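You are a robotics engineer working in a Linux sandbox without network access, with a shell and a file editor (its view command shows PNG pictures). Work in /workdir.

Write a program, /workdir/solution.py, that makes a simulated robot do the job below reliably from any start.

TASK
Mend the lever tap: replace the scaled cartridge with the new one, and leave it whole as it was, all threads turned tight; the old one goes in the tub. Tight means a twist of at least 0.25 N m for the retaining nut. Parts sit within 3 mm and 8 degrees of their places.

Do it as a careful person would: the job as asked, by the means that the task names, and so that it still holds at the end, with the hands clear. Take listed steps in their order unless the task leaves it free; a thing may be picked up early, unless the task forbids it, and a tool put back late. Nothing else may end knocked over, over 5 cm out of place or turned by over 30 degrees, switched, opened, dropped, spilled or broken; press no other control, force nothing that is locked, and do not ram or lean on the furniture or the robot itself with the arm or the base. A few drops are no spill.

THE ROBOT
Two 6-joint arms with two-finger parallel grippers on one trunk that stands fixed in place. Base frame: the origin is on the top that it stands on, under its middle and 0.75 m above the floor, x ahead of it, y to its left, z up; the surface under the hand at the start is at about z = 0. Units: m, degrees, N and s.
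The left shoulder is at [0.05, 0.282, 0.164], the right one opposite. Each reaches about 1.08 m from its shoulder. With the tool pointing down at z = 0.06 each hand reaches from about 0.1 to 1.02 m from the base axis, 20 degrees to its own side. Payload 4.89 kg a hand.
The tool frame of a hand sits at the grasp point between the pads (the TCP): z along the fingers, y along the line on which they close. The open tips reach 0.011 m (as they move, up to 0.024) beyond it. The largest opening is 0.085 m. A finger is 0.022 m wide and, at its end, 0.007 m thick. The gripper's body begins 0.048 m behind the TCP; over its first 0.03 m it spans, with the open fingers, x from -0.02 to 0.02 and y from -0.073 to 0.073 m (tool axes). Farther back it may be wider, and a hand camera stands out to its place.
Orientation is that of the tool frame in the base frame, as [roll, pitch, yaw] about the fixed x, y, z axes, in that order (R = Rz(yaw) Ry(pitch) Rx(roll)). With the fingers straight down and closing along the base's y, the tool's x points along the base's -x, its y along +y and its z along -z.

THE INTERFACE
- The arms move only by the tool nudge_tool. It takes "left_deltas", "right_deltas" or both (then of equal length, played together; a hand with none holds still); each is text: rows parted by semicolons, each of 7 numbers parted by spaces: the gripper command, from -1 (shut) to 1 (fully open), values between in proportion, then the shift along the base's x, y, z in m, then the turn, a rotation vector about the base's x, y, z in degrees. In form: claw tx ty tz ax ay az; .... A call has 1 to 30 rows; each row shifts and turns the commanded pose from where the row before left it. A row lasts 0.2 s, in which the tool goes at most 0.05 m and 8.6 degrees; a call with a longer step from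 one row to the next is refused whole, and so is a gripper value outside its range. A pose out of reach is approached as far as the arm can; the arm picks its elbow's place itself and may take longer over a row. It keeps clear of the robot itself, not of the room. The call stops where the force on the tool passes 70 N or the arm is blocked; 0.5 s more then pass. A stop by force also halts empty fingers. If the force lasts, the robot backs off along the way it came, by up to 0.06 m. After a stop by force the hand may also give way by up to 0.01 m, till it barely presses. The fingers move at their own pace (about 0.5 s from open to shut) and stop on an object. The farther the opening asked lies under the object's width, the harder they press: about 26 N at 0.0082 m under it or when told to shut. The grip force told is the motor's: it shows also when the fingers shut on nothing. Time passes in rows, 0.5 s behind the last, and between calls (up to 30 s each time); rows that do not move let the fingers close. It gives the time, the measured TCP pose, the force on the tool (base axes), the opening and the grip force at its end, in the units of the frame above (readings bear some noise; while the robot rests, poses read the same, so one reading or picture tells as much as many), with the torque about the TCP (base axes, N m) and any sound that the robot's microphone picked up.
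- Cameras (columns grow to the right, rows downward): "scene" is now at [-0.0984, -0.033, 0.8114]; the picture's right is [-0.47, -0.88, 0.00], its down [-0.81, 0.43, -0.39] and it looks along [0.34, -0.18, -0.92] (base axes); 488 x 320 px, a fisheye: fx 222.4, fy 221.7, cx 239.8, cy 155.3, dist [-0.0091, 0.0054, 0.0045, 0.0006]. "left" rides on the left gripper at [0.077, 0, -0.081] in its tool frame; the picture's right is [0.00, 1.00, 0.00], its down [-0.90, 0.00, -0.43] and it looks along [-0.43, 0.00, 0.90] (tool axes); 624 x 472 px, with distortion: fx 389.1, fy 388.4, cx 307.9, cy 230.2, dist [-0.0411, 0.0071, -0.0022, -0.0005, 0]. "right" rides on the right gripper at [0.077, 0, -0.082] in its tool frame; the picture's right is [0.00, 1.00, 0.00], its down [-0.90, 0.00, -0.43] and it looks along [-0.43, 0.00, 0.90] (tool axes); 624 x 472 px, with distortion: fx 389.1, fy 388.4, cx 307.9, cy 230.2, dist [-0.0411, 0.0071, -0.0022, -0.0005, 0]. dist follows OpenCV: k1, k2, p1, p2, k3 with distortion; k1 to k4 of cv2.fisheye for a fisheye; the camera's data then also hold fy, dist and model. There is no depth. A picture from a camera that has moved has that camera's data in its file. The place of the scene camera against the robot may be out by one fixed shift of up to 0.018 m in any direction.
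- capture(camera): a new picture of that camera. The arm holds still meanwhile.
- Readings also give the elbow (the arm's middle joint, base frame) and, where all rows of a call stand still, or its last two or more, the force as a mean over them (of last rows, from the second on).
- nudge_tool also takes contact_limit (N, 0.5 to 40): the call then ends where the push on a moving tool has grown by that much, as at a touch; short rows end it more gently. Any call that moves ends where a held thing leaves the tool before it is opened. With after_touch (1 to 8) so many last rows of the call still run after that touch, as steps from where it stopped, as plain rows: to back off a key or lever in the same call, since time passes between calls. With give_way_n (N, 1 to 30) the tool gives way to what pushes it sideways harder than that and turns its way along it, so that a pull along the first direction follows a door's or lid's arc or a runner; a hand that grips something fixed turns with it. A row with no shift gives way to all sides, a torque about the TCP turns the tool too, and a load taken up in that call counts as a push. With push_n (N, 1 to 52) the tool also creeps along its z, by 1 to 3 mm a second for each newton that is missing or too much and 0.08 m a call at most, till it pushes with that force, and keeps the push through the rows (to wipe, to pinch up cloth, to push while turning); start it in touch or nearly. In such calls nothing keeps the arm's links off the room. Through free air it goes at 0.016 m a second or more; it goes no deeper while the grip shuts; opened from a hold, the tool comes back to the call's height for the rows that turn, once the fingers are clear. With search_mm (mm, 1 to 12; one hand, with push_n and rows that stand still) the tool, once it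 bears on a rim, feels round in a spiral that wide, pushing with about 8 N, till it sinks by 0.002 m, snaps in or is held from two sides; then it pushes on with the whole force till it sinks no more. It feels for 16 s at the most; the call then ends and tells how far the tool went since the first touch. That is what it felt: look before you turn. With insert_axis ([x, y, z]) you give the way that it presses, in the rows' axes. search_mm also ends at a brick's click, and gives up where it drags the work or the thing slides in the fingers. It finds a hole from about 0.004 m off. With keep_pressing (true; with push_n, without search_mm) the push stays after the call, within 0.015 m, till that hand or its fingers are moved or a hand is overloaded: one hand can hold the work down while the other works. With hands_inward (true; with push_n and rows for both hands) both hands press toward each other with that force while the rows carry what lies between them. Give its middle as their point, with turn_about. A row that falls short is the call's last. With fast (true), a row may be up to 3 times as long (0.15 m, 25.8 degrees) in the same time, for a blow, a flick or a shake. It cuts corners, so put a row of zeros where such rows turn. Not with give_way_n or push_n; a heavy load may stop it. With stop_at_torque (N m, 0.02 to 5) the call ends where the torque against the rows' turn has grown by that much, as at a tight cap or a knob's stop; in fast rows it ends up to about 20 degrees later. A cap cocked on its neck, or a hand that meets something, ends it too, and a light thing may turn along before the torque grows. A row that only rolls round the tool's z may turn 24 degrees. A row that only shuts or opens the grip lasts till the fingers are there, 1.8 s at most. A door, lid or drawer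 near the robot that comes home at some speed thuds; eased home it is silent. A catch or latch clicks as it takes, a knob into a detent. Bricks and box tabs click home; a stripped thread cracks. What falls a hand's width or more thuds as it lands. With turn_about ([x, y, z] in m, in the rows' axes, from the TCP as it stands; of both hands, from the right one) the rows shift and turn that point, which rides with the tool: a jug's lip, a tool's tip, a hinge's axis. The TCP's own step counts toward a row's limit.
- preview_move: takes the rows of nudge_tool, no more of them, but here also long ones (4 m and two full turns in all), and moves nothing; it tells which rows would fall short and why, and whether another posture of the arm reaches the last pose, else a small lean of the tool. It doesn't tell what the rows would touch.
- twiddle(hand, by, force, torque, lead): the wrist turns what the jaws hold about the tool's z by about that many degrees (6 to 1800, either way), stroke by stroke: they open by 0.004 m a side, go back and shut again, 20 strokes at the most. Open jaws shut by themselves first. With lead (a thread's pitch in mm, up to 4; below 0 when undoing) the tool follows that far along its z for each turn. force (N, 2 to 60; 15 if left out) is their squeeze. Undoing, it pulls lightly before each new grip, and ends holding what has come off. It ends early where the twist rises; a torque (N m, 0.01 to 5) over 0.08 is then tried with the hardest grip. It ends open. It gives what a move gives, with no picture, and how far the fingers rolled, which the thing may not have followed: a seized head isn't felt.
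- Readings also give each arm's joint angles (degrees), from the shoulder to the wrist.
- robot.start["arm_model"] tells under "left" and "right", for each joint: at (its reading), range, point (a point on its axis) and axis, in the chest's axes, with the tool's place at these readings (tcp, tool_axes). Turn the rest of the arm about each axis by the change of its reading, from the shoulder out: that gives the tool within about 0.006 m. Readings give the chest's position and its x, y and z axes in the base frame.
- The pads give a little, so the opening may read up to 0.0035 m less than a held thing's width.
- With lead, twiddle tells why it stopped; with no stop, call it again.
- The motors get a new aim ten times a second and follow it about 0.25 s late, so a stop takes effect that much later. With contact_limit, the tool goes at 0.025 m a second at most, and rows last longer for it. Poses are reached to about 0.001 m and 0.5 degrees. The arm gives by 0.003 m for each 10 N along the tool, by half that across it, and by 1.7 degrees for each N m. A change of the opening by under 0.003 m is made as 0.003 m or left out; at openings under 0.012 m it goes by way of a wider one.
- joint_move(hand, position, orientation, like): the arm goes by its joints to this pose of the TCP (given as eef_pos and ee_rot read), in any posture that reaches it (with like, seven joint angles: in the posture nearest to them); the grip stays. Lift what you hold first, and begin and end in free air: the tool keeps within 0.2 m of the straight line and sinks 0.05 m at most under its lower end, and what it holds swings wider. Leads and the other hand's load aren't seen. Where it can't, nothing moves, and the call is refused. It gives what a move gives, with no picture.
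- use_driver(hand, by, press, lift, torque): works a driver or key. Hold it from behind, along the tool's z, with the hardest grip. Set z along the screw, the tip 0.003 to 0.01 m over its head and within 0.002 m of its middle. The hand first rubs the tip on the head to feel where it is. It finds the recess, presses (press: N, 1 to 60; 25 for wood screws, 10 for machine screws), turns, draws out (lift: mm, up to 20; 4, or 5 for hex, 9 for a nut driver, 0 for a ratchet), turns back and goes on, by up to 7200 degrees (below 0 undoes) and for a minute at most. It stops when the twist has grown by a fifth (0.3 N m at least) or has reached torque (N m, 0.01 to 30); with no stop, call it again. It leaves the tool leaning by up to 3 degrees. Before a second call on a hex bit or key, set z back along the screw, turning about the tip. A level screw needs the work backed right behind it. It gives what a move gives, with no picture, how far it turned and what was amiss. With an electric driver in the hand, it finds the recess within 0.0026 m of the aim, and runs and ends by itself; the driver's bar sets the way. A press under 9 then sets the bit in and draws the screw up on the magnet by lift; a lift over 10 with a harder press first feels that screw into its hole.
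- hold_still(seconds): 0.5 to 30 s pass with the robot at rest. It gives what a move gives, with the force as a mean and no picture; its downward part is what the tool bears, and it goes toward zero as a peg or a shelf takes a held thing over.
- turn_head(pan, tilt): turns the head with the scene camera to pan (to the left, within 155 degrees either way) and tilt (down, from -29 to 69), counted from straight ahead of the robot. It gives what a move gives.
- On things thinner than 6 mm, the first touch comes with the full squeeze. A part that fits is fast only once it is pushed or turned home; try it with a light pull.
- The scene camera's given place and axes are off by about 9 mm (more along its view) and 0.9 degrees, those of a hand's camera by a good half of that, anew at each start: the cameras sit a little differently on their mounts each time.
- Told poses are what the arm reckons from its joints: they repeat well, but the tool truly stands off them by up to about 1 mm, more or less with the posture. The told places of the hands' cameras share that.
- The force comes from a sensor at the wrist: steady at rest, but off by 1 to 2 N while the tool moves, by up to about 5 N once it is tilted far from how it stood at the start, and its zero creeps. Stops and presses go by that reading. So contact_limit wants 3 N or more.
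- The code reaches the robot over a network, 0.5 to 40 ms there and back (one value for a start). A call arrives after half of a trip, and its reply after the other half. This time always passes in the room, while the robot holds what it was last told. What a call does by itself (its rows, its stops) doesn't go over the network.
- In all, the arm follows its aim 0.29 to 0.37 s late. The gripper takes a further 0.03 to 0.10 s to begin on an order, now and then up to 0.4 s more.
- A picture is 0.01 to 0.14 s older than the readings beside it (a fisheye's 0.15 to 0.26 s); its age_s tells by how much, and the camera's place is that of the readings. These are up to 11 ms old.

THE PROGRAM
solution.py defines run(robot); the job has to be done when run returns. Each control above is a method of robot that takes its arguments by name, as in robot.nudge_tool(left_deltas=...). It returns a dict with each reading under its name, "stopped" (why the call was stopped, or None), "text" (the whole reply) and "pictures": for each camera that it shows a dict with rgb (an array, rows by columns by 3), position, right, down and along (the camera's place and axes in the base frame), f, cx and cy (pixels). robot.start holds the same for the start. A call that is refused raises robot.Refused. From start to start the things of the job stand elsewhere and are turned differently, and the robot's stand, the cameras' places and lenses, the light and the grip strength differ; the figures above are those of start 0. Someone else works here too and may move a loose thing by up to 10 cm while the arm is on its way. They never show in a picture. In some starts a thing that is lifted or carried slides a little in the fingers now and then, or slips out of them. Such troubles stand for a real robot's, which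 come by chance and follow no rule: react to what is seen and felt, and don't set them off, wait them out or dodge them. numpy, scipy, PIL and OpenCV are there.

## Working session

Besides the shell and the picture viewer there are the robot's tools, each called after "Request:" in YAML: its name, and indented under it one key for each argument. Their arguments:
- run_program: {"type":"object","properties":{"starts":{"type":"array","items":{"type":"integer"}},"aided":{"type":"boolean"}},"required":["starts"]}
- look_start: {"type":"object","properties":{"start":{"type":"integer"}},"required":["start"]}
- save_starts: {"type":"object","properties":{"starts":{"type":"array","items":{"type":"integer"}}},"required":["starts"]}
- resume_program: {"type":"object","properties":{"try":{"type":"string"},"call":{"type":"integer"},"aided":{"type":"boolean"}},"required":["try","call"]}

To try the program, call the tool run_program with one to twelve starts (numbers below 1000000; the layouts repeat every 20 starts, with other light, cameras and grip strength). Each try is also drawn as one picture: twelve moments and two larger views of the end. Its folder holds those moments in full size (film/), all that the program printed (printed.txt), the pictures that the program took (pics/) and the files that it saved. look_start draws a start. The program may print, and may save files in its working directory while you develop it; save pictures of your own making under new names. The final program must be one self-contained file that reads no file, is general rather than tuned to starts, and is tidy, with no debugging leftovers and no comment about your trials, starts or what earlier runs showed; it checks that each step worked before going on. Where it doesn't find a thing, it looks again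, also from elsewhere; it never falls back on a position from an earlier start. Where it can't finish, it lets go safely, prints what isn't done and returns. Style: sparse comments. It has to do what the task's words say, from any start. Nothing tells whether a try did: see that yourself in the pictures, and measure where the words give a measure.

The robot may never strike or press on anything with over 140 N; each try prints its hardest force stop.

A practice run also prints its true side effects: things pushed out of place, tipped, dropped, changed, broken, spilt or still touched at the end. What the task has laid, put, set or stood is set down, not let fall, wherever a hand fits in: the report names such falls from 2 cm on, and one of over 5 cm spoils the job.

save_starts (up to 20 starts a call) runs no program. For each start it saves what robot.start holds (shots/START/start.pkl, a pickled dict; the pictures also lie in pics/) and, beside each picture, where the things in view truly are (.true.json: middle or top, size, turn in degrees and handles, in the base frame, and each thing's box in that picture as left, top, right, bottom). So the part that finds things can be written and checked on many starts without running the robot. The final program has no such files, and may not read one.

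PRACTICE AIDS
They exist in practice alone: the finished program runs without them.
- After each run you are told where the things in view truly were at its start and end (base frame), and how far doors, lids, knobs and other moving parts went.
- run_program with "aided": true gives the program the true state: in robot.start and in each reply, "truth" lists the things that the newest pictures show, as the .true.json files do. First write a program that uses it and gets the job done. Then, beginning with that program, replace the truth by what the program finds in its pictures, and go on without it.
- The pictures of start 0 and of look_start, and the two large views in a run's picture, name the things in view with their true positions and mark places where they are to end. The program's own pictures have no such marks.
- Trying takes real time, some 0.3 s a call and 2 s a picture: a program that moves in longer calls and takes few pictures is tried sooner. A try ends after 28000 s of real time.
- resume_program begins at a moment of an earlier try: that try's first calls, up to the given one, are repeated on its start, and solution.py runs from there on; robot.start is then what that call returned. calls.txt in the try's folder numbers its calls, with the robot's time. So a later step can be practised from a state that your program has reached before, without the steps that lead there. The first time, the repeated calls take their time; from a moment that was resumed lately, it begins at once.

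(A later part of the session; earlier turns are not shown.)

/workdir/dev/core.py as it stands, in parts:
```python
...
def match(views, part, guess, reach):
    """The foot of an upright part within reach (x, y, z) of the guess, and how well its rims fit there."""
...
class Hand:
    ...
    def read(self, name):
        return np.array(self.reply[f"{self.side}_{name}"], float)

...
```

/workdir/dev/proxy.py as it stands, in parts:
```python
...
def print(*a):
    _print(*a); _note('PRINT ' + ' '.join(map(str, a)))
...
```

Request:
run_program:
  starts: [122,127,132,133,134,135,136,137,138,139,140,141]
  aided: true

```text
start 122: the program ran to its end; ended at 588 s after 395 calls; force stops 0; side effects: none; picture: runs/019_start122/film.png
truly, at the start (base frame, m): new cartridge middle [0.216, 0.147, 0.041], turned 96.0 degrees; shroud middle [0.26, 0.02, 0.094], turned -90.0 degrees; tap lever middle [0.229, 0.02, 0.124], turned -90.0 degrees; scrap tray top [0.22, -0.145, 0.009], turned -90.0 degrees; blue cold water paddle middle [0.45, 0.348, 0.2], turned to -0.0 degrees (shut 0.0, open 20.0); leaflet middle [0.552, -0.224, 0.133], turned -90.0 degrees; bottle seat middle [0.613, 0.396, 0.353], turned -92.0 degrees; red hot water paddle middle [0.454, 0.451, 0.2], turned to -0.0 degrees (shut 0.0, open 20.0); water dispenser middle [0.59, 0.397, 0.193], turned -92.0 degrees; grey and yellow cloth middle [0.573, 0.123, 0.011], its own corners [[0.491, 0.19, 0.003], [0.442, 0.195, 0.003], [0.55, 0.228, 0.003], [0.482, 0.155, 0.008]], 32% lying open; drip tray grille middle [0.482, 0.402, 0.028], turned -92.0 degrees; drip tray middle [0.482, 0.402, 0.019], turned -92.0 degrees; lever tap middle [0.235, 0.02, 0.048], turned -90.0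 degrees; lever tap kit board middle [0.285, 0.02, 0.003], turned -90.0 degrees; dispenser cord middle [0.68, -0.277, -0.073]
truly, at the end (base frame, m): shroud middle [0.259, 0.02, 0.094], turned -90.0 degrees; tap lever middle [0.228, 0.016, 0.124], turned -84.0 degrees; scaled cartridge middle [0.225, -0.123, 0.045], turned -91.0 degrees; scrap tray top [0.22, -0.145, 0.009], turned -90.0 degrees; lever tap middle [0.234, 0.017, 0.048], turned -83.0 degrees; lever tap kit board middle [0.285, 0.02, 0.003], turned -90.0 degrees; tub middle [0.22, -0.145, 0.02], turned -90.0 degrees; blue cold water paddle middle [0.45, 0.348, 0.2], turned to -0.0 degrees (shut 0.0, open 20.0); leaflet middle [0.552, -0.224, 0.133], turned -90.0 degrees; grey and yellow cloth middle [0.573, 0.123, 0.011], its own corners [[0.491, 0.19, 0.003], [0.442, 0.195, 0.003], [0.55, 0.228, 0.003], [0.482, 0.155, 0.008]], 32% lying open
truly, parts that move: blue cold water paddle turns from 0 (shut) to 20 (open) degrees: -0 at the start, -0 to -0 on the way, -0 at the end; red hot water paddle turns from 0 (shut) to 20 (open) degrees: -0 at the start, -0 to -0 on the way, -0 at the end
Trying again: practice drop
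Trying again: stopped in row 3 (right hand): the held thing left the tool; the commanded pose is now the measured one
The tap is mended and the scaled cartridge is in the tub.

start 127: the program ran to its end; ended at 330 s after 221 calls; force stops 1, the hardest at 70 N; side effects: none; picture: runs/019_start127/film.png
truly, at the start (base frame, m): new cartridge middle [0.134, 0.159, 0.041], turned 82.0 degrees; shroud middle [0.21, 0.02, 0.094], turned -90.0 degrees; tap lever middle [0.179, 0.02, 0.124], turned -90.0 degrees; scrap tray top [0.17, -0.145, 0.009], turned -90.0 degrees; dry dropping middle [0.452, 0.297, 0.386], turned -90.0 degrees; bottle seat middle [0.563, 0.396, 0.353], turned -92.0 degrees; blue cold water paddle middle [0.4, 0.348, 0.2], turned to -0.0 degrees (shut 0.0, open 20.0); water dispenser middle [0.54, 0.397, 0.193], turned -92.0 degrees; red hot water paddle middle [0.404, 0.451, 0.2], turned to -0.0 degrees (shut 0.0, open 20.0); leaflet middle [0.553, -0.184, 0.133], turned -94.0 degrees; drip tray grille middle [0.432, 0.402, 0.028], turned -92.0 degrees; drip tray middle [0.432, 0.402, 0.019], turned -92.0 degrees; grey and yellow cloth middle [0.523, 0.123, 0.011], its own corners [[0.441, 0.19, 0.003], [0.392, 0.195, 0.003], [0.5, 0.228, 0.003], [0.432, 0.155, 0.008]], 32% lying open
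truly, at the end (base frame, m): new cartridge middle [0.134, 0.159, 0.041], turned 82.0 degrees; thrust ring middle [0.21, 0.02, 0.099], turned -90.0 degrees; retaining nut middle [0.21, 0.02, 0.093], turned -90.0 degrees; shroud middle [0.27, -0.055, 0.026], turned -92.0 degrees; tap lever middle [0.291, -0.226, 0.02], turned -90.0 degrees; scaled cartridge middle [0.208, 0.02, 0.089], turned -90.0 degrees; scrap tray top [0.17, -0.145, 0.009], turned -90.0 degrees; lever tap middle [0.185, 0.02, 0.048], turned -90.0 degrees; lever tap kit board middle [0.235, 0.02, 0.003], turned -90.0 degrees; tub middle [0.17, -0.145, 0.02], turned -90.0 degrees; dry dropping middle [0.448, 0.327, 0.386], turned -94.0 degrees; blue cold water paddle middle [0.395, 0.379, 0.2], turned to -0.0 degrees (shut 0.0, open 20.0); grey and yellow cloth middle [0.523, 0.123, 0.011], its own corners [[0.441, 0.19, 0.003], [0.392, 0.195, 0.003], [0.5, 0.228, 0.003], [0.432, 0.155, 0.008]], 32% lying open; leaflet middle [0.553, -0.184, 0.133], turned -94.0 degrees
truly, parts that move: blue cold water paddle turns from 0 (shut) to 20 (open) degrees: -0 at the start, -0 to -0 on the way, -0 at the end; red hot water paddle turns from 0 (shut) to 20 (open) degrees: -0 at the start, -0 to -0 on the way, -0 at the end; left window handle turns from 0 (shut) to 90 (open) degrees: 0 at the start, 0 to 0 on the way, 0 at the end
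Trying again: practice drop
Trying again: practice drop
Trying again: the shroud is not to be found upright
Trying again: the shroud is not to be found upright
Trying again: the hand fell short of its aim
While letting go: the hand fell short of its aim
Stopped: stopped in row 24 (right hand): the force on the tool passed its limit at 70 N (the readings are from after the stop); the commanded pose is now the measured one. Not done: take off the shroud, take off the retaining nut, take off the thrust ring, put the scaled cartridge in the tub, fit the new cartridge, fit the thrust ring, fit the retaining nut, fit the shroud, fit the lever.
While letting go: the hand fell short of its aim

start 132: the program ran to its end; ended at 480 s after 364 calls; force stops 0; side effects: mix old was dropped, not set down; picture: runs/019_start132/film.png
truly, at the start (base frame, m): new cartridge middle [0.206, 0.126, 0.041], turned 174.0 degrees; shroud middle [0.26, 0.02, 0.094], turned -90.0 degrees; tap lever middle [0.229, 0.02, 0.124], turned -90.0 degrees; scrap tray top [0.22, -0.145, 0.009], turned -90.0 degrees; bottle seat middle [0.613, 0.396, 0.353], turned -92.0 degrees; blue cold water paddle middle [0.45, 0.348, 0.2], turned to -0.0 degrees (shut 0.0, open 20.0); water dispenser middle [0.59, 0.397, 0.193], turned -92.0 degrees; red hot water paddle middle [0.454, 0.451, 0.2], turned to -0.0 degrees (shut 0.0, open 20.0); leaflet middle [0.549, -0.208, 0.133], turned -96.0 degrees; grey and yellow cloth middle [0.573, 0.123, 0.011], its own corners [[0.491, 0.19, 0.003], [0.442, 0.195, 0.003], [0.55, 0.228, 0.003], [0.482, 0.155, 0.008]], 32% lying open; drip tray grille middle [0.482, 0.401, 0.028], turned -92.0 degrees; drip tray middle [0.482,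 0.401, 0.019], turned -92.0 degrees
truly, at the end (base frame, m): new cartridge middle [0.206, 0.126, 0.041], turned 174.0 degrees; thrust ring middle [0.351, 0.145, 0.008], turned -90.0 degrees; retaining nut middle [0.315, -0.105, 0.017], turned -115.0 degrees; shroud middle [0.38, -0.13, 0.02], turned -91.0 degrees; tap lever middle [0.345, -0.225, 0.02], turned -90.0 degrees; scaled cartridge middle [0.239, -0.073, 0.045], turned -65.0 degrees; scrap tray top [0.22, -0.147, 0.009], turned -91.0 degrees; lever tap middle [0.236, 0.02, 0.048], turned -90.0 degrees; lever tap kit board middle [0.285, 0.02, 0.003], turned -90.0 degrees; tub middle [0.22, -0.147, 0.02], turned -91.0 degrees; blue cold water paddle middle [0.45, 0.348, 0.2], turned to -0.0 degrees (shut 0.0, open 20.0); leaflet middle [0.549, -0.208, 0.133], turned -96.0 degrees; grey and yellow cloth middle [0.573, 0.123, 0.011], its own corners [[0.491, 0.19, 0.003], [0.442, 0.195, 0.003], [0.55, 0.228, 0.003], [0.482, 0.155, 0.008]], 32% lying open
truly, parts that move: blue cold water paddle turns from 0 (shut) to 20 (open) degrees: -0 at the start, -0 to -0 on the way, -0 at the end; red hot water paddle turns from 0 (shut) to 20 (open) degrees: -0 at the start, -0 to -0 on the way, -0 at the end; left window handle turns from 0 (shut) to 90 (open) degrees: 0 at the start, 0 to 0 on the way, 0 at the end
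Trying again: stopped in row 7 (right hand): the held thing left the tool; the commanded pose is now the measured one
Trying again: stopped in row 5 (right hand): the held thing left the tool; the commanded pose is now the measured one
Trying again: practice drop
Trying again: practice drop
Trying again: practice drop
Trying again: the scaled cartridge is not to be found upright
Trying again: the scaled cartridge is not to be found upright
Trying again: the scaled cartridge is not to be found upright
Stopped: the scaled cartridge is not to be found upright. Not done: put the scaled cartridge in the tub, fit the new cartridge, fit the thrust ring, fit the retaining nut, fit the shroud, fit the lever.

start 133: the program ran to its end; ended at 484 s after 342 calls; force stops 0; side effects: dropping top3 was pushed out of place; picture: runs/019_start133/film.png
truly, at the start (base frame, m): new cartridge middle [0.273, 0.16, 0.041], turned -109.0 degrees; shroud middle [0.26, 0.02, 0.094], turned -90.0 degrees; tap lever middle [0.229, 0.02, 0.124], turned -90.0 degrees; scrap tray top [0.22, -0.145, 0.009], turned -90.0 degrees; blue cold water paddle middle [0.45, 0.348, 0.2], turned to -0.0 degrees (shut 0.0, open 20.0); bottle seat middle [0.613, 0.396, 0.353], turned -92.0 degrees; red hot water paddle middle [0.454, 0.451, 0.2], turned to -0.0 degrees (shut 0.0, open 20.0); water dispenser middle [0.59, 0.397, 0.193], turned -92.0 degrees; leaflet middle [0.558, -0.203, 0.133], turned -95.0 degrees; drip tray grille middle [0.482, 0.401, 0.028], turned -92.0 degrees; drip tray middle [0.482, 0.401, 0.019], turned -92.0 degrees; grey and yellow cloth middle [0.573, 0.123, 0.011], its own corners [[0.491, 0.19, 0.003], [0.442, 0.195, 0.003], [0.55,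 0.228, 0.003], [0.482, 0.155, 0.008]], 32% lying open; lever tap middle [0.236, 0.02, 0.048], turned -90.0 degrees; lever tap kit board middle [0.285, 0.02, 0.003], turned -90.0 degrees
truly, at the end (base frame, m): new cartridge middle [0.258, 0.02, 0.089], turned -90.0 degrees; thrust ring middle [0.315, 0.097, 0.015], turned -88.0 degrees; retaining nut middle [0.314, -0.105, 0.017], turned 131.0 degrees; shroud middle [0.381, -0.13, 0.02], turned -90.0 degrees; tap lever middle [0.344, -0.226, 0.02], turned -90.0 degrees; scaled cartridge middle [0.226, -0.125, 0.045], turned -90.0 degrees; scrap tray top [0.22, -0.145, 0.009], turned -90.0 degrees; lever tap middle [0.235, 0.02, 0.048], turned -90.0 degrees; lever tap kit board middle [0.285, 0.02, 0.003], turned -90.0 degrees; tub middle [0.22, -0.145, 0.02], turned -90.0 degrees; blue cold water paddle middle [0.445, 0.372, 0.2], turned to -0.0 degrees (shut 0.0, open 20.0); leaflet middle [0.558, -0.203, 0.133], turned -95.0 degrees; grey and yellow cloth middle [0.573, 0.123, 0.011], its own corners [[0.491, 0.19, 0.003], [0.442, 0.195, 0.003], [0.55, 0.228, 0.003], [0.482, 0.155, 0.008]], 32% lying open
truly, parts that move: blue cold water paddle turns from 0 (shut) to 20 (open) degrees: -0 at the start, -0 to -0 on the way, -0 at the end; red hot water paddle turns from 0 (shut) to 20 (open) degrees: -0 at the start, -0 to -0 on the way, -0 at the end
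Trying again: practice drop
Trying again: the new cartridge has slid in the fingers
Trying again: practice drop
Trying again: the hand fell short of its aim
While letting go: the hand fell short of its aim
Trying again: the fingers missed the thrust ring
Trying again: the fingers missed the thrust ring
Stopped: the fingers missed the thrust ring. Not done: fit the thrust ring, fit the retaining nut, fit the shroud, fit the lever.

start 134: the program ran to its end; ended at 165 s after 119 calls; force stops 0; side effects: none; picture: runs/019_start134/film.png
truly, at the start (base frame, m): new cartridge middle [0.259, 0.132, 0.041], turned -73.0 degrees; shroud middle [0.26, 0.02, 0.094], turned -90.0 degrees; tap lever middle [0.229, 0.02, 0.124], turned -90.0 degrees; scrap tray top [0.22, -0.145, 0.009], turned -90.0 degrees; dry dropping middle [0.503, 0.297, 0.386], turned -90.0 degrees; bottle seat middle [0.613, 0.396, 0.353], turned -92.0 degrees; blue cold water paddle middle [0.45, 0.348, 0.2], turned to -0.0 degrees (shut 0.0, open 20.0); leaflet middle [0.583, -0.222, 0.133], turned -78.0 degrees; water dispenser middle [0.59, 0.397, 0.193], turned -92.0 degrees; red hot water paddle middle [0.454, 0.451, 0.2], turned to -0.0 degrees (shut 0.0, open 20.0); drip tray grille middle [0.482, 0.401, 0.028], turned -92.0 degrees; dispenser cord middle [0.68, -0.277, -0.073]; drip tray middle [0.482, 0.401, 0.019], turned -92.0 degrees; grey and yellow cloth middle [0.573, 0.123, 0.011], its own corners [[0.491, 0.19, 0.003], [0.442, 0.195, 0.003], [0.55, 0.228, 0.003], [0.482, 0.155, 0.008]], 32% lying open
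truly, at the end (base frame, m): new cartridge middle [0.259, 0.132, 0.041], turned -73.0 degrees; shroud middle [0.26, 0.02, 0.094], turned -90.0 degrees; tap lever middle [0.289, -0.089, 0.021], turned 35.0 degrees; scaled cartridge middle [0.258, 0.02, 0.089], turned -90.0 degrees; scrap tray top [0.219, -0.149, 0.009], turned -92.0 degrees; lever tap middle [0.235, 0.02, 0.048], turned -90.0 degrees; lever tap kit board middle [0.285, 0.02, 0.003], turned -90.0 degrees; dry dropping middle [0.503, 0.297, 0.386], turned -90.0 degrees; tub middle [0.219, -0.149, 0.02], turned -92.0 degrees; blue cold water paddle middle [0.45, 0.348, 0.2], turned to -0.0 degrees (shut 0.0, open 20.0); grey and yellow cloth middle [0.573, 0.123, 0.011], its own corners [[0.491, 0.19, 0.003], [0.442, 0.195, 0.003], [0.55, 0.228, 0.003], [0.482, 0.155, 0.008]], 32% lying open
truly, parts that move: blue cold water paddle turns from 0 (shut) to 20 (open) degrees: -0 at the start, -0 to -0 on the way, -0 at the end; red hot water paddle turns from 0 (shut) to 20 (open) degrees: -0 at the start, -0 to -0 on the way, -0 at the end
Trying again: practice drop
Trying again: the lever is not to be found upright
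Trying again: the lever is not to be found upright
Trying again: the lever is not to be found upright
Stopped: the lever is not to be found upright. Not done: take off the lever, take off the shroud, take off the retaining nut, take off the thrust ring, put the scaled cartridge in the tub, fit the new cartridge, fit the thrust ring, fit the retaining nut, fit the shroud, fit the lever.

start 135: the program ran to its end; ended at 159 s after 121 calls; force stops 0; side effects: none; picture: runs/019_start135/film.png
truly, at the start (base frame, m): new cartridge middle [0.187, 0.159, 0.041], turned -177.0 degrees; shroud middle [0.26, 0.02, 0.094], turned -90.0 degrees; tap lever middle [0.229, 0.02, 0.124], turned -90.0 degrees; scrap tray top [0.22, -0.145, 0.009], turned -90.0 degrees; blue cold water paddle middle [0.45, 0.348, 0.2], turned to -0.0 degrees (shut 0.0, open 20.0); bottle seat middle [0.613, 0.396, 0.353], turned -92.0 degrees; red hot water paddle middle [0.454, 0.451, 0.2], turned to -0.0 degrees (shut 0.0, open 20.0); water dispenser middle [0.59, 0.397, 0.193], turned -92.0 degrees; leaflet middle [0.537, -0.314, 0.133], turned -91.0 degrees; drip tray grille middle [0.482, 0.401, 0.028], turned -92.0 degrees; drip tray middle [0.482, 0.401, 0.019], turned -92.0 degrees; grey and yellow cloth middle [0.573, 0.123, 0.011], its own corners [[0.491, 0.19, 0.003], [0.442, 0.195, 0.003], [0.55, 0.228, 0.003], [0.482, 0.155, 0.008]], 32% lying open; lever tap middle [0.236, 0.02, 0.048], turned -90.0 degrees; lever tap kit board middle [0.285, 0.02, 0.003], turned -90.0 degrees
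truly, at the end (base frame, m): new cartridge middle [0.187, 0.159, 0.041], turned -177.0 degrees; shroud middle [0.26, 0.02, 0.094], turned -90.0 degrees; tap lever middle [0.116, 0.004, 0.013], turned -91.0 degrees; scaled cartridge middle [0.258, 0.02, 0.089], turned -90.0 degrees; scrap tray top [0.222, -0.15, 0.009], turned -90.0 degrees; lever tap middle [0.235, 0.02, 0.048], turned -90.0 degrees; lever tap kit board middle [0.285, 0.02, 0.003], turned -90.0 degrees; tub middle [0.222, -0.15, 0.02], turned -90.0 degrees; blue cold water paddle middle [0.45, 0.348, 0.2], turned to -0.0 degrees (shut 0.0, open 20.0); grey and yellow cloth middle [0.573, 0.123, 0.011], its own corners [[0.491, 0.19, 0.003], [0.442, 0.195, 0.003], [0.55, 0.228, 0.003], [0.482, 0.155, 0.008]], 32% lying open
truly, parts that move: blue cold water paddle turns from 0 (shut) to 20 (open) degrees: -0 at the start, -0 to -0 on the way, -0 at the end; red hot water paddle turns from 0 (shut) to 20 (open) degrees: -0 at the start, -0 to -0 on the way, -0 at the end
Trying again: practice drop
Trying again: the lever is not to be found upright
Trying again: the lever is not to be found upright
Trying again: the lever is not to be found upright
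Stopped: the lever is not to be found upright. Not done: take off the lever, take off the shroud, take off the retaining nut, take off the thrust ring, put the scaled cartridge in the tub, fit the new cartridge, fit the thrust ring, fit the retaining nut, fit the shroud, fit the lever.

start 136: the program ran to its end; ended at 356 s after 260 calls; force stops 0; side effects: mix old was dropped, not set down; picture: runs/019_start136/film.png
truly, at the start (base frame, m): new cartridge middle [0.182, 0.15, 0.041], turned 108.0 degrees; shroud middle [0.21, 0.02, 0.094], turned -90.0 degrees; tap lever middle [0.179, 0.02, 0.124], turned -90.0 degrees; scrap tray top [0.17, -0.145, 0.009], turned -90.0 degrees; blue cold water paddle middle [0.4, 0.348, 0.2], turned to -0.0 degrees (shut 0.0, open 20.0); leaflet middle [0.515, -0.239, 0.133], turned -83.0 degrees; red hot water paddle middle [0.404, 0.451, 0.2], turned to -0.0 degrees (shut 0.0, open 20.0); water dispenser middle [0.54, 0.397, 0.193], turned -92.0 degrees; grey and yellow cloth middle [0.523, 0.123, 0.011], its own corners [[0.441, 0.19, 0.003], [0.392, 0.195, 0.003], [0.5, 0.228, 0.003], [0.432, 0.155, 0.008]], 32% lying open; lever tap middle [0.186, 0.02, 0.048], turned -90.0 degrees; lever tap kit board middle [0.235, 0.02, 0.003], turned -90.0 degrees; drip tray grille middle [0.432, 0.401, 0.028], turned -92.0 degrees; drip tray middle [0.432, 0.401, 0.019], turned -92.0 degrees; dispenser cord middle [0.63, -0.277, -0.073]
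truly, at the end (base frame, m): new cartridge middle [0.182, 0.149, 0.041], turned 108.0 degrees; thrust ring middle [0.299, 0.145, 0.008], turned -90.0 degrees; retaining nut middle [0.265, -0.105, 0.017], turned 121.0 degrees; shroud middle [0.331, -0.13, 0.02], turned -91.0 degrees; tap lever middle [0.294, -0.225, 0.02], turned -90.0 degrees; scaled cartridge middle [0.173, -0.048, 0.035], turned -154.0 degrees; scrap tray top [0.17, -0.146, 0.009], turned -90.0 degrees; lever tap middle [0.185, 0.02, 0.048], turned -90.0 degrees; lever tap kit board middle [0.235, 0.02, 0.003], turned -90.0 degrees; tub middle [0.17, -0.146, 0.02], turned -90.0 degrees; blue cold water paddle middle [0.4, 0.348, 0.2], turned to -0.0 degrees (shut 0.0, open 20.0); grey and yellow cloth middle [0.523, 0.123, 0.011], its own corners [[0.441, 0.19, 0.003], [0.392, 0.195, 0.003], [0.5, 0.228, 0.003], [0.432, 0.155, 0.008]], 32% lying open
truly, parts that move: blue cold water paddle turns from 0 (shut) to 20 (open) degrees: -0 at the start, -0 to -0 on the way, -0 at the end; red hot water paddle turns from 0 (shut) to 20 (open) degrees: -0 at the start, -0 to -0 on the way, -0 at the end
Trying again: practice drop
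Trying again: practice drop
Trying again: the scaled cartridge is not to be found upright
Trying again: the scaled cartridge is not to be found upright
Trying again: the scaled cartridge is not to be found upright
Stopped: the scaled cartridge is not to be found upright. Not done: put the scaled cartridge in the tub, fit the new cartridge, fit the thrust ring, fit the retaining nut, fit the shroud, fit the lever.

start 137: the program ran to its end; ended at 458 s after 318 calls; force stops 0; side effects: mix old was dropped, not set down; picture: runs/019_start137/film.png
truly, at the start (base frame, m): new cartridge middle [0.192, 0.248, 0.041], turned -42.0 degrees; shroud middle [0.21, 0.07, 0.094], turned -90.0 degrees; tap lever middle [0.179, 0.07, 0.124], turned -90.0 degrees; scrap tray top [0.17, -0.095, 0.009], turned -90.0 degrees; blue cold water paddle middle [0.4, 0.398, 0.2], turned to -0.0 degrees (shut 0.0, open 20.0); red hot water paddle middle [0.404, 0.501, 0.2], turned to -0.0 degrees (shut 0.0, open 20.0); bottle seat middle [0.563, 0.446, 0.353], turned -92.0 degrees; water dispenser middle [0.54, 0.447, 0.193], turned -92.0 degrees; drip tray grille middle [0.432, 0.452, 0.028], turned -92.0 degrees; leaflet middle [0.539, -0.169, 0.133], turned -93.0 degrees; drip tray middle [0.432, 0.452, 0.019], turned -92.0 degrees; grey and yellow cloth middle [0.523, 0.173, 0.011], its own corners [[0.441, 0.24, 0.003], [0.392, 0.245, 0.003], [0.5, 0.278, 0.003], [0.432, 0.205, 0.008]], 32% lying open; lever tap middle [0.185, 0.07, 0.048], turned -90.0 degrees; lever tap kit board middle [0.235, 0.07, 0.003], turned -90.0 degrees
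truly, at the end (base frame, m): new cartridge middle [0.192, 0.248, 0.041], turned -42.0 degrees; thrust ring middle [0.299, 0.195, 0.008], turned -90.0 degrees; retaining nut middle [0.268, -0.056, 0.017], turned 121.0 degrees; shroud middle [0.329, -0.079, 0.02], turned 75.0 degrees; tap lever middle [0.296, -0.174, 0.02], turned -90.0 degrees; scaled cartridge middle [0.242, -0.02, 0.024], turned -92.0 degrees; scrap tray top [0.17, -0.096, 0.009], turned -90.0 degrees; lever tap middle [0.186, 0.07, 0.048], turned -90.0 degrees; lever tap kit board middle [0.235, 0.07, 0.003], turned -90.0 degrees; tub middle [0.17, -0.096, 0.02], turned -90.0 degrees; blue cold water paddle middle [0.4, 0.398, 0.2], turned to -0.0 degrees (shut 0.0, open 20.0); grey and yellow cloth middle [0.523, 0.173, 0.011], its own corners [[0.441, 0.24, 0.003], [0.392, 0.245, 0.003], [0.5, 0.278, 0.003], [0.432, 0.205, 0.008]], 32% lying open
truly, parts that move: blue cold water paddle turns from 0 (shut) to 20 (open) degrees: -0 at the start, -0 to -0 on the way, -0 at the end; red hot water paddle turns from 0 (shut) to 20 (open) degrees: -0 at the start, -0 to -0 on the way, -0 at the end
Trying again: practice drop
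Trying again: practice drop
Trying again: practice drop
Trying again: the scaled cartridge is not to be found upright
Trying again: the scaled cartridge is not to be found upright
Trying again: the scaled cartridge is not to be found upright
Stopped: the scaled cartridge is not to be found upright. Not done: put the scaled cartridge in the tub, fit the new cartridge, fit the thrust ring, fit the retaining nut, fit the shroud, fit the lever.

start 138: the program ran to its end; ended at 624 s after 428 calls; force stops 0; side effects: none; picture: runs/019_start138/film.png
truly, at the start (base frame, m): new cartridge middle [0.215, 0.134, 0.041], turned 143.0 degrees; shroud middle [0.26, 0.02, 0.094], turned -90.0 degrees; tap lever middle [0.229, 0.02, 0.124], turned -90.0 degrees; scrap tray top [0.22, -0.145, 0.009], turned -90.0 degrees; blue cold water paddle middle [0.45, 0.348, 0.2], turned to -0.0 degrees (shut 0.0, open 20.0); red hot water paddle middle [0.454, 0.451, 0.2], turned to -0.0 degrees (shut 0.0, open 20.0); leaflet middle [0.543, -0.233, 0.133], turned -92.0 degrees; water dispenser middle [0.59, 0.397, 0.193], turned -92.0 degrees; drip tray grille middle [0.482, 0.401, 0.028], turned -92.0 degrees; drip tray middle [0.482, 0.401, 0.019], turned -92.0 degrees; grey and yellow cloth middle [0.573, 0.123, 0.011], its own corners [[0.491, 0.19, 0.003], [0.442, 0.195, 0.003], [0.55, 0.228, 0.003], [0.482, 0.155, 0.008]], 32% lying open; lever tap middle [0.236, 0.02, 0.048], turned -90.0 degrees; lever tap kit board middle [0.285, 0.02, 0.003], turned -90.0 degrees
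truly, at the end (base frame, m): shroud middle [0.26, 0.02, 0.094], turned -90.0 degrees; tap lever middle [0.23, 0.02, 0.124], turned -90.0 degrees; scaled cartridge middle [0.228, -0.123, 0.045], turned -90.0 degrees; scrap tray top [0.22, -0.145, 0.009], turned -90.0 degrees; lever tap middle [0.236, 0.02, 0.048], turned -90.0 degrees; lever tap kit board middle [0.285, 0.02, 0.003], turned -90.0 degrees; tub middle [0.22, -0.145, 0.02], turned -90.0 degrees; blue cold water paddle middle [0.45, 0.348, 0.2], turned to -0.0 degrees (shut 0.0, open 20.0); leaflet middle [0.543, -0.233, 0.133], turned -92.0 degrees; grey and yellow cloth middle [0.573, 0.123, 0.011], its own corners [[0.491, 0.19, 0.003], [0.442, 0.195, 0.003], [0.55, 0.228, 0.003], [0.482, 0.155, 0.008]], 32% lying open
truly, parts that move: blue cold water paddle turns from 0 (shut) to 20 (open) degrees: -0 at the start, -0 to -0 on the way, -0 at the end; red hot water paddle turns from 0 (shut) to 20 (open) degrees: -0 at the start, -0 to -0 on the way, -0 at the end
Trying again: practice drop
Trying again: practice drop
Trying again: the fingers missed the thrust ring
Trying again: the fingers missed the thrust ring
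Trying again: stopped in row 5 (right hand): the held thing left the tool; the commanded pose is now the measured one
The tap is mended and the scaled cartridge is in the tub.

start 139: the program ran to its end; ended at 795 s after 573 calls; force stops 0; side effects: none; picture: runs/019_start139/film.png
truly, at the start (base frame, m): new cartridge middle [0.188, 0.14, 0.041], turned -17.0 degrees; shroud middle [0.21, 0.02, 0.094], turned -90.0 degrees; tap lever middle [0.179, 0.02, 0.124], turned -90.0 degrees; scrap tray top [0.17, -0.145, 0.009], turned -90.0 degrees; dry dropping middle [0.452, 0.297, 0.386], turned -90.0 degrees; bottle seat middle [0.563, 0.396, 0.353], turned -92.0 degrees; blue cold water paddle middle [0.4, 0.348, 0.2], turned to -0.0 degrees (shut 0.0, open 20.0); water dispenser middle [0.54, 0.397, 0.193], turned -92.0 degrees; red hot water paddle middle [0.404, 0.451, 0.2], turned to -0.0 degrees (shut 0.0, open 20.0); leaflet middle [0.523, -0.237, 0.133], turned -87.0 degrees; grey and yellow cloth middle [0.523, 0.123, 0.011], its own corners [[0.441, 0.19, 0.003], [0.392, 0.195, 0.003], [0.5, 0.228, 0.003], [0.432, 0.155, 0.008]], 32% lying open; drip tray grille middle [0.432, 0.402, 0.028], turned -92.0 degrees; drip tray middle [0.432, 0.402, 0.019], turned -92.0 degrees
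truly, at the end (base frame, m): shroud middle [0.21, 0.02, 0.094], turned -171.0 degrees; tap lever middle [0.18, 0.017, 0.124], turned -84.0 degrees; scaled cartridge middle [0.176, -0.12, 0.045], turned -89.0 degrees; scrap tray top [0.17, -0.145, 0.009], turned -90.0 degrees; lever tap middle [0.186, 0.017, 0.048], turned -83.0 degrees; lever tap kit board middle [0.235, 0.02, 0.003], turned -90.0 degrees; dry dropping middle [0.452, 0.297, 0.386], turned -90.0 degrees; tub middle [0.17, -0.145, 0.02], turned -90.0 degrees; blue cold water paddle middle [0.4, 0.348, 0.2], turned to -0.0 degrees (shut 0.0, open 20.0); grey and yellow cloth middle [0.523, 0.123, 0.011], its own corners [[0.441, 0.19, 0.003], [0.392, 0.195, 0.003], [0.5, 0.228, 0.003], [0.432, 0.155, 0.008]], 32% lying open
truly, parts that move: blue cold water paddle turns from 0 (shut) to 20 (open) degrees: -0 at the start, -0 to -0 on the way, -0 at the end; red hot water paddle turns from 0 (shut) to 20 (open) degrees: -0 at the start, -0 to -0 on the way, -0 at the end; left window handle turns from 0 (shut) to 90 (open) degrees: 0 at the start, 0 to 0 on the way, 0 at the end; right window handle turns from 0 (shut) to 90 (open) degrees: 0 at the start, 0 to 0 on the way, 0 at the end
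Trying again: practice drop
Trying again: practice drop
Trying again: practice drop
Trying again: practice drop
Trying again: practice drop
Trying again: the shroud is not to be found upright
Trying again: the shroud is not to be found upright
The tap is mended and the scaled cartridge is in the tub.

start 140: the program ran to its end; ended at 226 s after 165 calls; force stops 0; side effects: none; picture: runs/019_start140/film.png
truly, at the start (base frame, m): new cartridge middle [0.212, 0.178, 0.041], turned -21.0 degrees; shroud middle [0.26, 0.02, 0.094], turned -90.0 degrees; tap lever middle [0.229, 0.02, 0.124], turned -90.0 degrees; scrap tray top [0.22, -0.145, 0.009], turned -90.0 degrees; blue cold water paddle middle [0.45, 0.348, 0.2], turned to -0.0 degrees (shut 0.0, open 20.0); bottle seat middle [0.613, 0.396, 0.353], turned -92.0 degrees; leaflet middle [0.567, -0.266, 0.133], turned -102.0 degrees; red hot water paddle middle [0.454, 0.451, 0.2], turned to -0.0 degrees (shut 0.0, open 20.0); water dispenser middle [0.59, 0.397, 0.193], turned -92.0 degrees; grey and yellow cloth middle [0.573, 0.123, 0.011], its own corners [[0.491, 0.19, 0.003], [0.442, 0.195, 0.003], [0.55, 0.228, 0.003], [0.482, 0.155, 0.008]], 32% lying open; drip tray grille middle [0.482, 0.402, 0.028], turned -92.0 degrees; drip tray middle [0.482, 0.402, 0.019], turned -92.0 degrees; lever tap kit board middle [0.285, 0.02, 0.003], turned -90.0 degrees; lever tap middle [0.235, 0.02, 0.048], turned -90.0 degrees; tub middle [0.22, -0.145, 0.02], turned -90.0 degrees
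truly, at the end (base frame, m): new cartridge middle [0.212, 0.178, 0.041], turned -21.0 degrees; thrust ring middle [0.26, 0.02, 0.099], turned -90.0 degrees; retaining nut middle [0.26, 0.02, 0.093], turned -90.0 degrees; shroud middle [0.334, -0.065, 0.026], turned 172.0 degrees; tap lever middle [0.342, -0.227, 0.02], turned -90.0 degrees; scaled cartridge middle [0.258, 0.02, 0.089], turned -90.0 degrees; scrap tray top [0.22, -0.145, 0.009], turned -90.0 degrees; lever tap middle [0.236, 0.02, 0.048], turned -90.0 degrees; lever tap kit board middle [0.285, 0.02, 0.003], turned -90.0 degrees; tub middle [0.22, -0.145, 0.02], turned -90.0 degrees; blue cold water paddle middle [0.442, 0.387, 0.2], turned to -0.0 degrees (shut 0.0, open 20.0); grey and yellow cloth middle [0.573, 0.123, 0.011], its own corners [[0.491, 0.19, 0.003], [0.442, 0.195, 0.003], [0.55, 0.228, 0.003], [0.482, 0.155, 0.008]], 32% lying open
truly, parts that move: blue cold water paddle turns from 0 (shut) to 20 (open) degrees: -0 at the start, -0 to -0 on the way, -0 at the end; red hot water paddle turns from 0 (shut) to 20 (open) degrees: -0 at the start, -0 to -0 on the way, -0 at the end
Trying again: practice drop
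Trying again: the hand fell short of its aim
Trying again: the hand fell short of its aim
While letting go: the hand fell short of its aim
Trying again: the hand fell short of its aim
While letting go: the hand fell short of its aim
Stopped: the hand fell short of its aim. Not done: take off the shroud, take off the retaining nut, take off the thrust ring, put the scaled cartridge in the tub, fit the new cartridge, fit the thrust ring, fit the retaining nut, fit the shroud, fit the lever.

start 141: the program ran to its end; ended at 219 s after 160 calls; force stops 0; side effects: none; picture: runs/019_start141/film.png
truly, at the start (base frame, m): new cartridge middle [0.2, 0.165, 0.041], turned -102.0 degrees; shroud middle [0.26, 0.02, 0.094], turned -90.0 degrees; tap lever middle [0.229, 0.02, 0.124], turned -90.0 degrees; scrap tray top [0.22, -0.145, 0.009], turned -90.0 degrees; blue cold water paddle middle [0.45, 0.348, 0.2], turned to -0.0 degrees (shut 0.0, open 20.0); leaflet middle [0.573, -0.282, 0.133], turned -84.0 degrees; red hot water paddle middle [0.454, 0.451, 0.2], turned to -0.0 degrees (shut 0.0, open 20.0); water dispenser middle [0.59, 0.397, 0.193], turned -92.0 degrees; grey and yellow cloth middle [0.573, 0.123, 0.011], its own corners [[0.491, 0.19, 0.003], [0.442, 0.195, 0.003], [0.55, 0.228, 0.003], [0.482, 0.155, 0.008]], 32% lying open; drip tray grille middle [0.482, 0.401, 0.028], turned -92.0 degrees; drip tray middle [0.482, 0.401, 0.019], turned -92.0 degrees; lever tap middle [0.236, 0.02, 0.048], turned -90.0 degrees; lever tap kit board middle [0.285, 0.02, 0.003], turned -90.0 degrees; dispenser cord middle [0.68, -0.277, -0.073]; tub middle [0.22, -0.145, 0.02], turned -90.0 degrees
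truly, at the end (base frame, m): new cartridge middle [0.2, 0.165, 0.041], turned -102.0 degrees; thrust ring middle [0.26, 0.02, 0.099], turned -90.0 degrees; retaining nut middle [0.26, 0.02, 0.093], turned -90.0 degrees; shroud middle [0.351, -0.071, 0.034], turned -123.0 degrees; tap lever middle [0.345, -0.225, 0.02], turned -90.0 degrees; scaled cartridge middle [0.258, 0.02, 0.089], turned -90.0 degrees; scrap tray top [0.22, -0.145, 0.009], turned -90.0 degrees; lever tap middle [0.235, 0.02, 0.048], turned -90.0 degrees; lever tap kit board middle [0.285, 0.02, 0.003], turned -90.0 degrees; tub middle [0.22, -0.145, 0.02], turned -90.0 degrees; blue cold water paddle middle [0.45, 0.348, 0.2], turned to -0.0 degrees (shut 0.0, open 20.0); grey and yellow cloth middle [0.573, 0.123, 0.011], its own corners [[0.491, 0.19, 0.003], [0.442, 0.195, 0.003], [0.55, 0.228, 0.003], [0.482, 0.155, 0.008]], 32% lying open
truly, parts that move: blue cold water paddle turns from 0 (shut) to 20 (open) degrees: -0 at the start, -0 to -0 on the way, -0 at the end; red hot water paddle turns from 0 (shut) to 20 (open) degrees: -0 at the start, -0 to -0 on the way, -0 at the end
Trying again: practice drop
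Trying again: the shroud is not to be found upright
Trying again: the shroud is not to be found upright
Trying again: the hand fell short of its aim
Stopped: the shroud is not to be found upright. Not done: take off the shroud, take off the retaining nut, take off the thrust ring, put the scaled cartridge in the tub, fit the new cartridge, fit the thrust ring, fit the retaining nut, fit the shroud, fit the lever.
```

```bash
cd /workdir && cat > dev/landings.py <<'E'
import glob,re,sys
short={'levlev':'lev','shrshr':'shr','retnut':'nut','thrrin':'ring','newcar':'new','scacar':'old'}
for f in sorted(glob.glob(sys.argv[1]+'/log.txt')):
    L=open(f).read().split('\n'); tap=None
    for i,l in enumerate(L):
        if l.startswith('PRINT Trying again') and ('practice drop' in l or 'left the tool' in l or 'left the fingers' in l):
            prev=next(x for x in L[i::-1] if re.match(r'\d+ r',x)); w=prev.split(); part=short[w[4]]
            p=np=[float(x) for x in re.search(r'p=(\S+) (\S+) (\S+)',prev).groups()]
            nx=next((x for x in L[i:] if x.startswith('  #')),'')
            m=re.search(r' '+part+r'\((\S+) (\S+) (.*?)\)',nx); t=re.search(r' tap\((\S+) (\S+)',nx)
            tx,ty=(int(t[1])+25,int(t[2])) if t else (0,0)
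            print(f[-16:-8],'real' if 'left the' in l else 'mine',part,w[3][-28:],f'hand({p[0]-tx:.0f} {p[1]-ty:.0f} {p[2]:.0f})', nx.split()[0], f'-> ({int(m[1])-tx} {int(m[2])-ty} {m[3]})' if m else 'unseen')
E
python dev/landings.py 'runs/01[89]_start*'; for s in 127 133 140 141; do grep -B3 "fell short\|passed its" runs/019_start$s/log.txt | grep -v "#\|match\|PRINT" | cut -c1-190 | head -8; echo; done
```

```text
start125 real nut follow<travel<insert<put_on hand(47 -105 84) #41 -> (53 -114 f5 y217)
start122 mine nut low<travel<put_down<take_off hand(6 -14 179) #21 -> (0 0 f88 y53)
start122 real nut <roll<unscrew<fetch<take_off hand(0 -0 112) #25 -> (0 0 f87 y48)
start127 mine lev low<travel<put_down<take_off hand(102 -221 76) #15 -> (44 -164 f5 y0 T5)
start127 mine shr low<travel<put_down<take_off hand(88 -111 105) #21 -> (60 -75 f2 y-2 T14)
start132 real lev low<travel<put_down<take_off hand(67 -143 116) #15 -> (48 -94 f5 y-7)
start132 real shr ing_play<rise<fetch<take_off hand(-0 -0 162) #21 -> (0 0 f80 y1)
start132 mine shr ing_play<rise<fetch<take_off hand(-0 -1 153) #25 -> (0 0 f80 y-1)
start132 mine nut low<travel<put_down<take_off hand(37 -85 113) #32 -> (33 -81 f2 y-61 T21)
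start132 mine old follow<travel<put_down<scrap hand(-32 -136 137) #46 -> (-22 -93 f2 y25 T30)
start133 mine shr low<travel<put_down<take_off hand(120 -150 66) #17 -> (87 -108 f5 y-1)
start133 mine ring <follow<travel<insert<put_on hand(19 26 160) #41 -> (48 65 f1 y4 T31)
start134 mine lev low<travel<put_down<take_off hand(66 -137 119) #14 -> (29 -109 f-5 y125 T168)
start135 mine lev low<travel<put_down<take_off hand(27 -59 163) #15 -> (-144 -16 f-9 y-1 T173)
start136 mine shr low<travel<put_down<take_off hand(105 -132 86) #19 -> (77 -94 f5 y-1)
start136 mine old follow<travel<put_down<scrap hand(-31 -145 107) #32 -> (-37 -68 f-1 y-64 T71)
start137 mine shr low<travel<put_down<take_off hand(57 -70 146) #18 -> (46 -59 f17 y255 T180)
start137 mine ring low<travel<put_down<take_off hand(32 46 136) #27 -> (-1 1 f97 y0)
start137 mine old follow<travel<put_down<scrap hand(-30 -136 137) #36 -> (31 -90 f-2 y-2 T90)
start138 mine ring low<travel<put_down<take_off hand(60 85 87) #24 -> (31 44 f17 y103 T180)
start138 mine ring <follow<travel<insert<put_on hand(18 25 160) #39 -> (49 63 f1 y84 T150)
start138 real lev <follow<travel<insert<put_on hand(71 -150 120) #66 -> (89 -203 f5 y8)
start139 mine shr low<travel<put_down<take_off hand(121 -150 66) #18 -> (91 -112 f5 y0)
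start139 mine new <follow<travel<insert<put_on hand(-17 99 136) #34 -> (-23 120 f5 y73)
start139 mine ring <follow<travel<insert<put_on hand(18 26 159) #43 -> (43 60 f17 y1)
start139 mine nut ng_play<follow<insert<put_on hand(-0 0 179) #56 -> (-1 0 f88 y72)
start139 mine shr <follow<travel<insert<put_on hand(56 -67 145) #66 -> (73 -89 f3 y3 T12)
start140 mine shr low<travel<put_down<take_off hand(55 -71 146) #18 -> (73 -85 f2 y262 T166)
start141 mine shr low<travel<put_down<take_off hand(57 -71 146) #17 -> (91 -91 f6 y-33 T90)
185 r t=275.0 _dropping_play<follow<travel<sight_aside<locate<take_off shrshr p=395.7 330.7 333.3 y=12.4 F=-24.2 -21.3 17.7 Tz=-1.00 g=76.4 ey=-110  ['right hand out of reach, approached as 
186 r t=277.3 _dropping_play<stay<spread<free_hand<recover shrshr p=390.9 332.4 328.9 y=12.2 F=-8.8 -3.0 -3.5 Tz=0.25 g=84.7 ey=-108  ['heard: thud, thud']
187 r t=278.2 _dropping_play<rise<free_hand<recover shrshr p=390.9 332.4 328.9 y=12.2 F=-8.7 -3.2 -3.6 Tz=0.26 g=84.7 ey=-108  ['right hand out of reach, approached as far as the arm can: ro
188 r t=281.0 _dropping_play<follow<travel<overview<survey<recover shrshr p=239.8 20.6 332.5 y=0.0 F=-0.5 0.3 0.5 Tz=-0.01 g=85.1 ey=-422  
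--
215 r t=322.1 _dropping_play<follow<travel<sight_aside<locate<take_off shrshr p=396.8 330.0 333.2 y=7.8 F=-9.7 -6.2 -7.5 Tz=0.08 g=74.5 ey=-135 STOP stopped in row 24 (right hand): the forc 
216 r t=324.3 _dropping_play<stay<spread<free_hand<recover  p=389.0 329.1 328.5 y=8.6 F=-9.9 -5.4 -3.0 Tz=0.37 g=84.7 ey=-133  
217 r t=325.4 _dropping_play<rise<free_hand<recover  p=396.6 329.1 348.8 y=7.6 F=-7.9 1.0 -3.6 Tz=0.33 g=85.1 ey=-119  ['right hand out of reach, approached as far as the arm can: row 2 (row

261 r t=361.7 _dropping_play<follow<travel<sight_aside<locate<put_on thrrin p=449.1 306.2 340.8 y=1.0 F=-21.9 -17.6 15.0 Tz=0.61 g=55.7 ey=-128  ['right hand out of reach, approached as far 
--
263 r t=365.0 _dropping_play<rise<free_hand<recover thrrin p=441.2 307.1 337.7 y=2.5 F=-8.7 -2.4 -3.2 Tz=0.39 g=69.1 ey=-129  ['right hand out of reach, approached as far as the arm can: row
264 r t=366.7 _dropping_play<stay<spread<overview<survey<recover thrrin p=437.5 306.4 335.6 y=3.3 F=-8.0 -2.4 -4.0 Tz=0.42 g=83.8 ey=-132  
265 r t=369.4 _dropping_play<follow<travel<overview<survey<recover thrrin p=293.9 20.6 333.7 y=-1.1 F=-0.1 0.2 0.2 Tz=0.04 g=84.8 ey=-403  

90 r t=119.0 _dropping_play<stay<spread<sight_aside<locate<take_off shrshr p=286.3 19.1 330.4 y=89.7 F=-0.2 -0.1 -0.2 Tz=-0.01 g=75.2 ey=-440  
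91 r t=122.1 _dropping_play<follow<travel<sight_aside<locate<take_off shrshr p=443.0 313.0 328.6 y=11.7 F=-11.9 -7.8 5.0 Tz=0.48 g=74.8 ey=-126  ['right hand out of reach, approached as far 
--
112 r t=150.0 _dropping_play<stay<spread<sight_aside<locate<take_off shrshr p=286.0 18.8 330.2 y=89.3 F=0.2 0.2 -0.5 Tz=-0.03 g=75.2 ey=-440  
113 r t=152.9 _dropping_play<follow<travel<sight_aside<locate<take_off shrshr p=448.4 311.1 331.0 y=10.0 F=-19.4 -13.8 9.6 Tz=0.76 g=74.3 ey=-123  ['right hand out of reach, approached as fa
114 r t=155.1 _dropping_play<stay<spread<free_hand<recover shrshr p=442.2 313.3 326.3 y=11.1 F=-8.9 0.0 -5.0 Tz=0.37 g=84.8 ey=-121  ['heard: thud']
115 r t=155.9 _dropping_play<rise<free_hand<recover shrshr p=442.2 313.3 326.4 y=11.1 F=-8.8 -0.3 -4.5 Tz=0.37 g=84.8 ey=-122  ['right hand out of reach, approached as far as the arm can: ro
116 r t=158.7 _dropping_play<follow<travel<overview<survey<recover shrshr p=289.1 19.0 333.7 y=0.3 F=0.4 0.2 -1.3 Tz=-0.02 g=85.3 ey=-404  

132 r t=179.0 _dropping_play<stay<spread<sight_aside<locate<take_off shrshr p=285.3 19.7 330.1 y=89.6 F=0.2 0.2 0.9 Tz=-0.02 g=74.8 ey=-441  
133 r t=181.8 _dropping_play<follow<travel<sight_aside<locate<take_off shrshr p=429.6 323.6 322.6 y=23.3 F=-0.1 -0.3 0.2 Tz=-0.01 g=74.8 ey=-117  ['right hand out of reach, approached as far
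```

```bash
cd /workdir && python dev/mont.py runs/019_start127/021* runs/019_start132/032* runs/019_start132/046* runs/019_start133/041* runs/019_start134/014* runs/019_start135/015* runs/019_start136/032* runs/019_start137/018* runs/019_start137/036* runs/019_start138/039* runs/019_start140/018* runs/019_start141/017* -c 3 -s 1.25 --crop 40 20 440 330 -g 0.7
```

```text
(no output)
```

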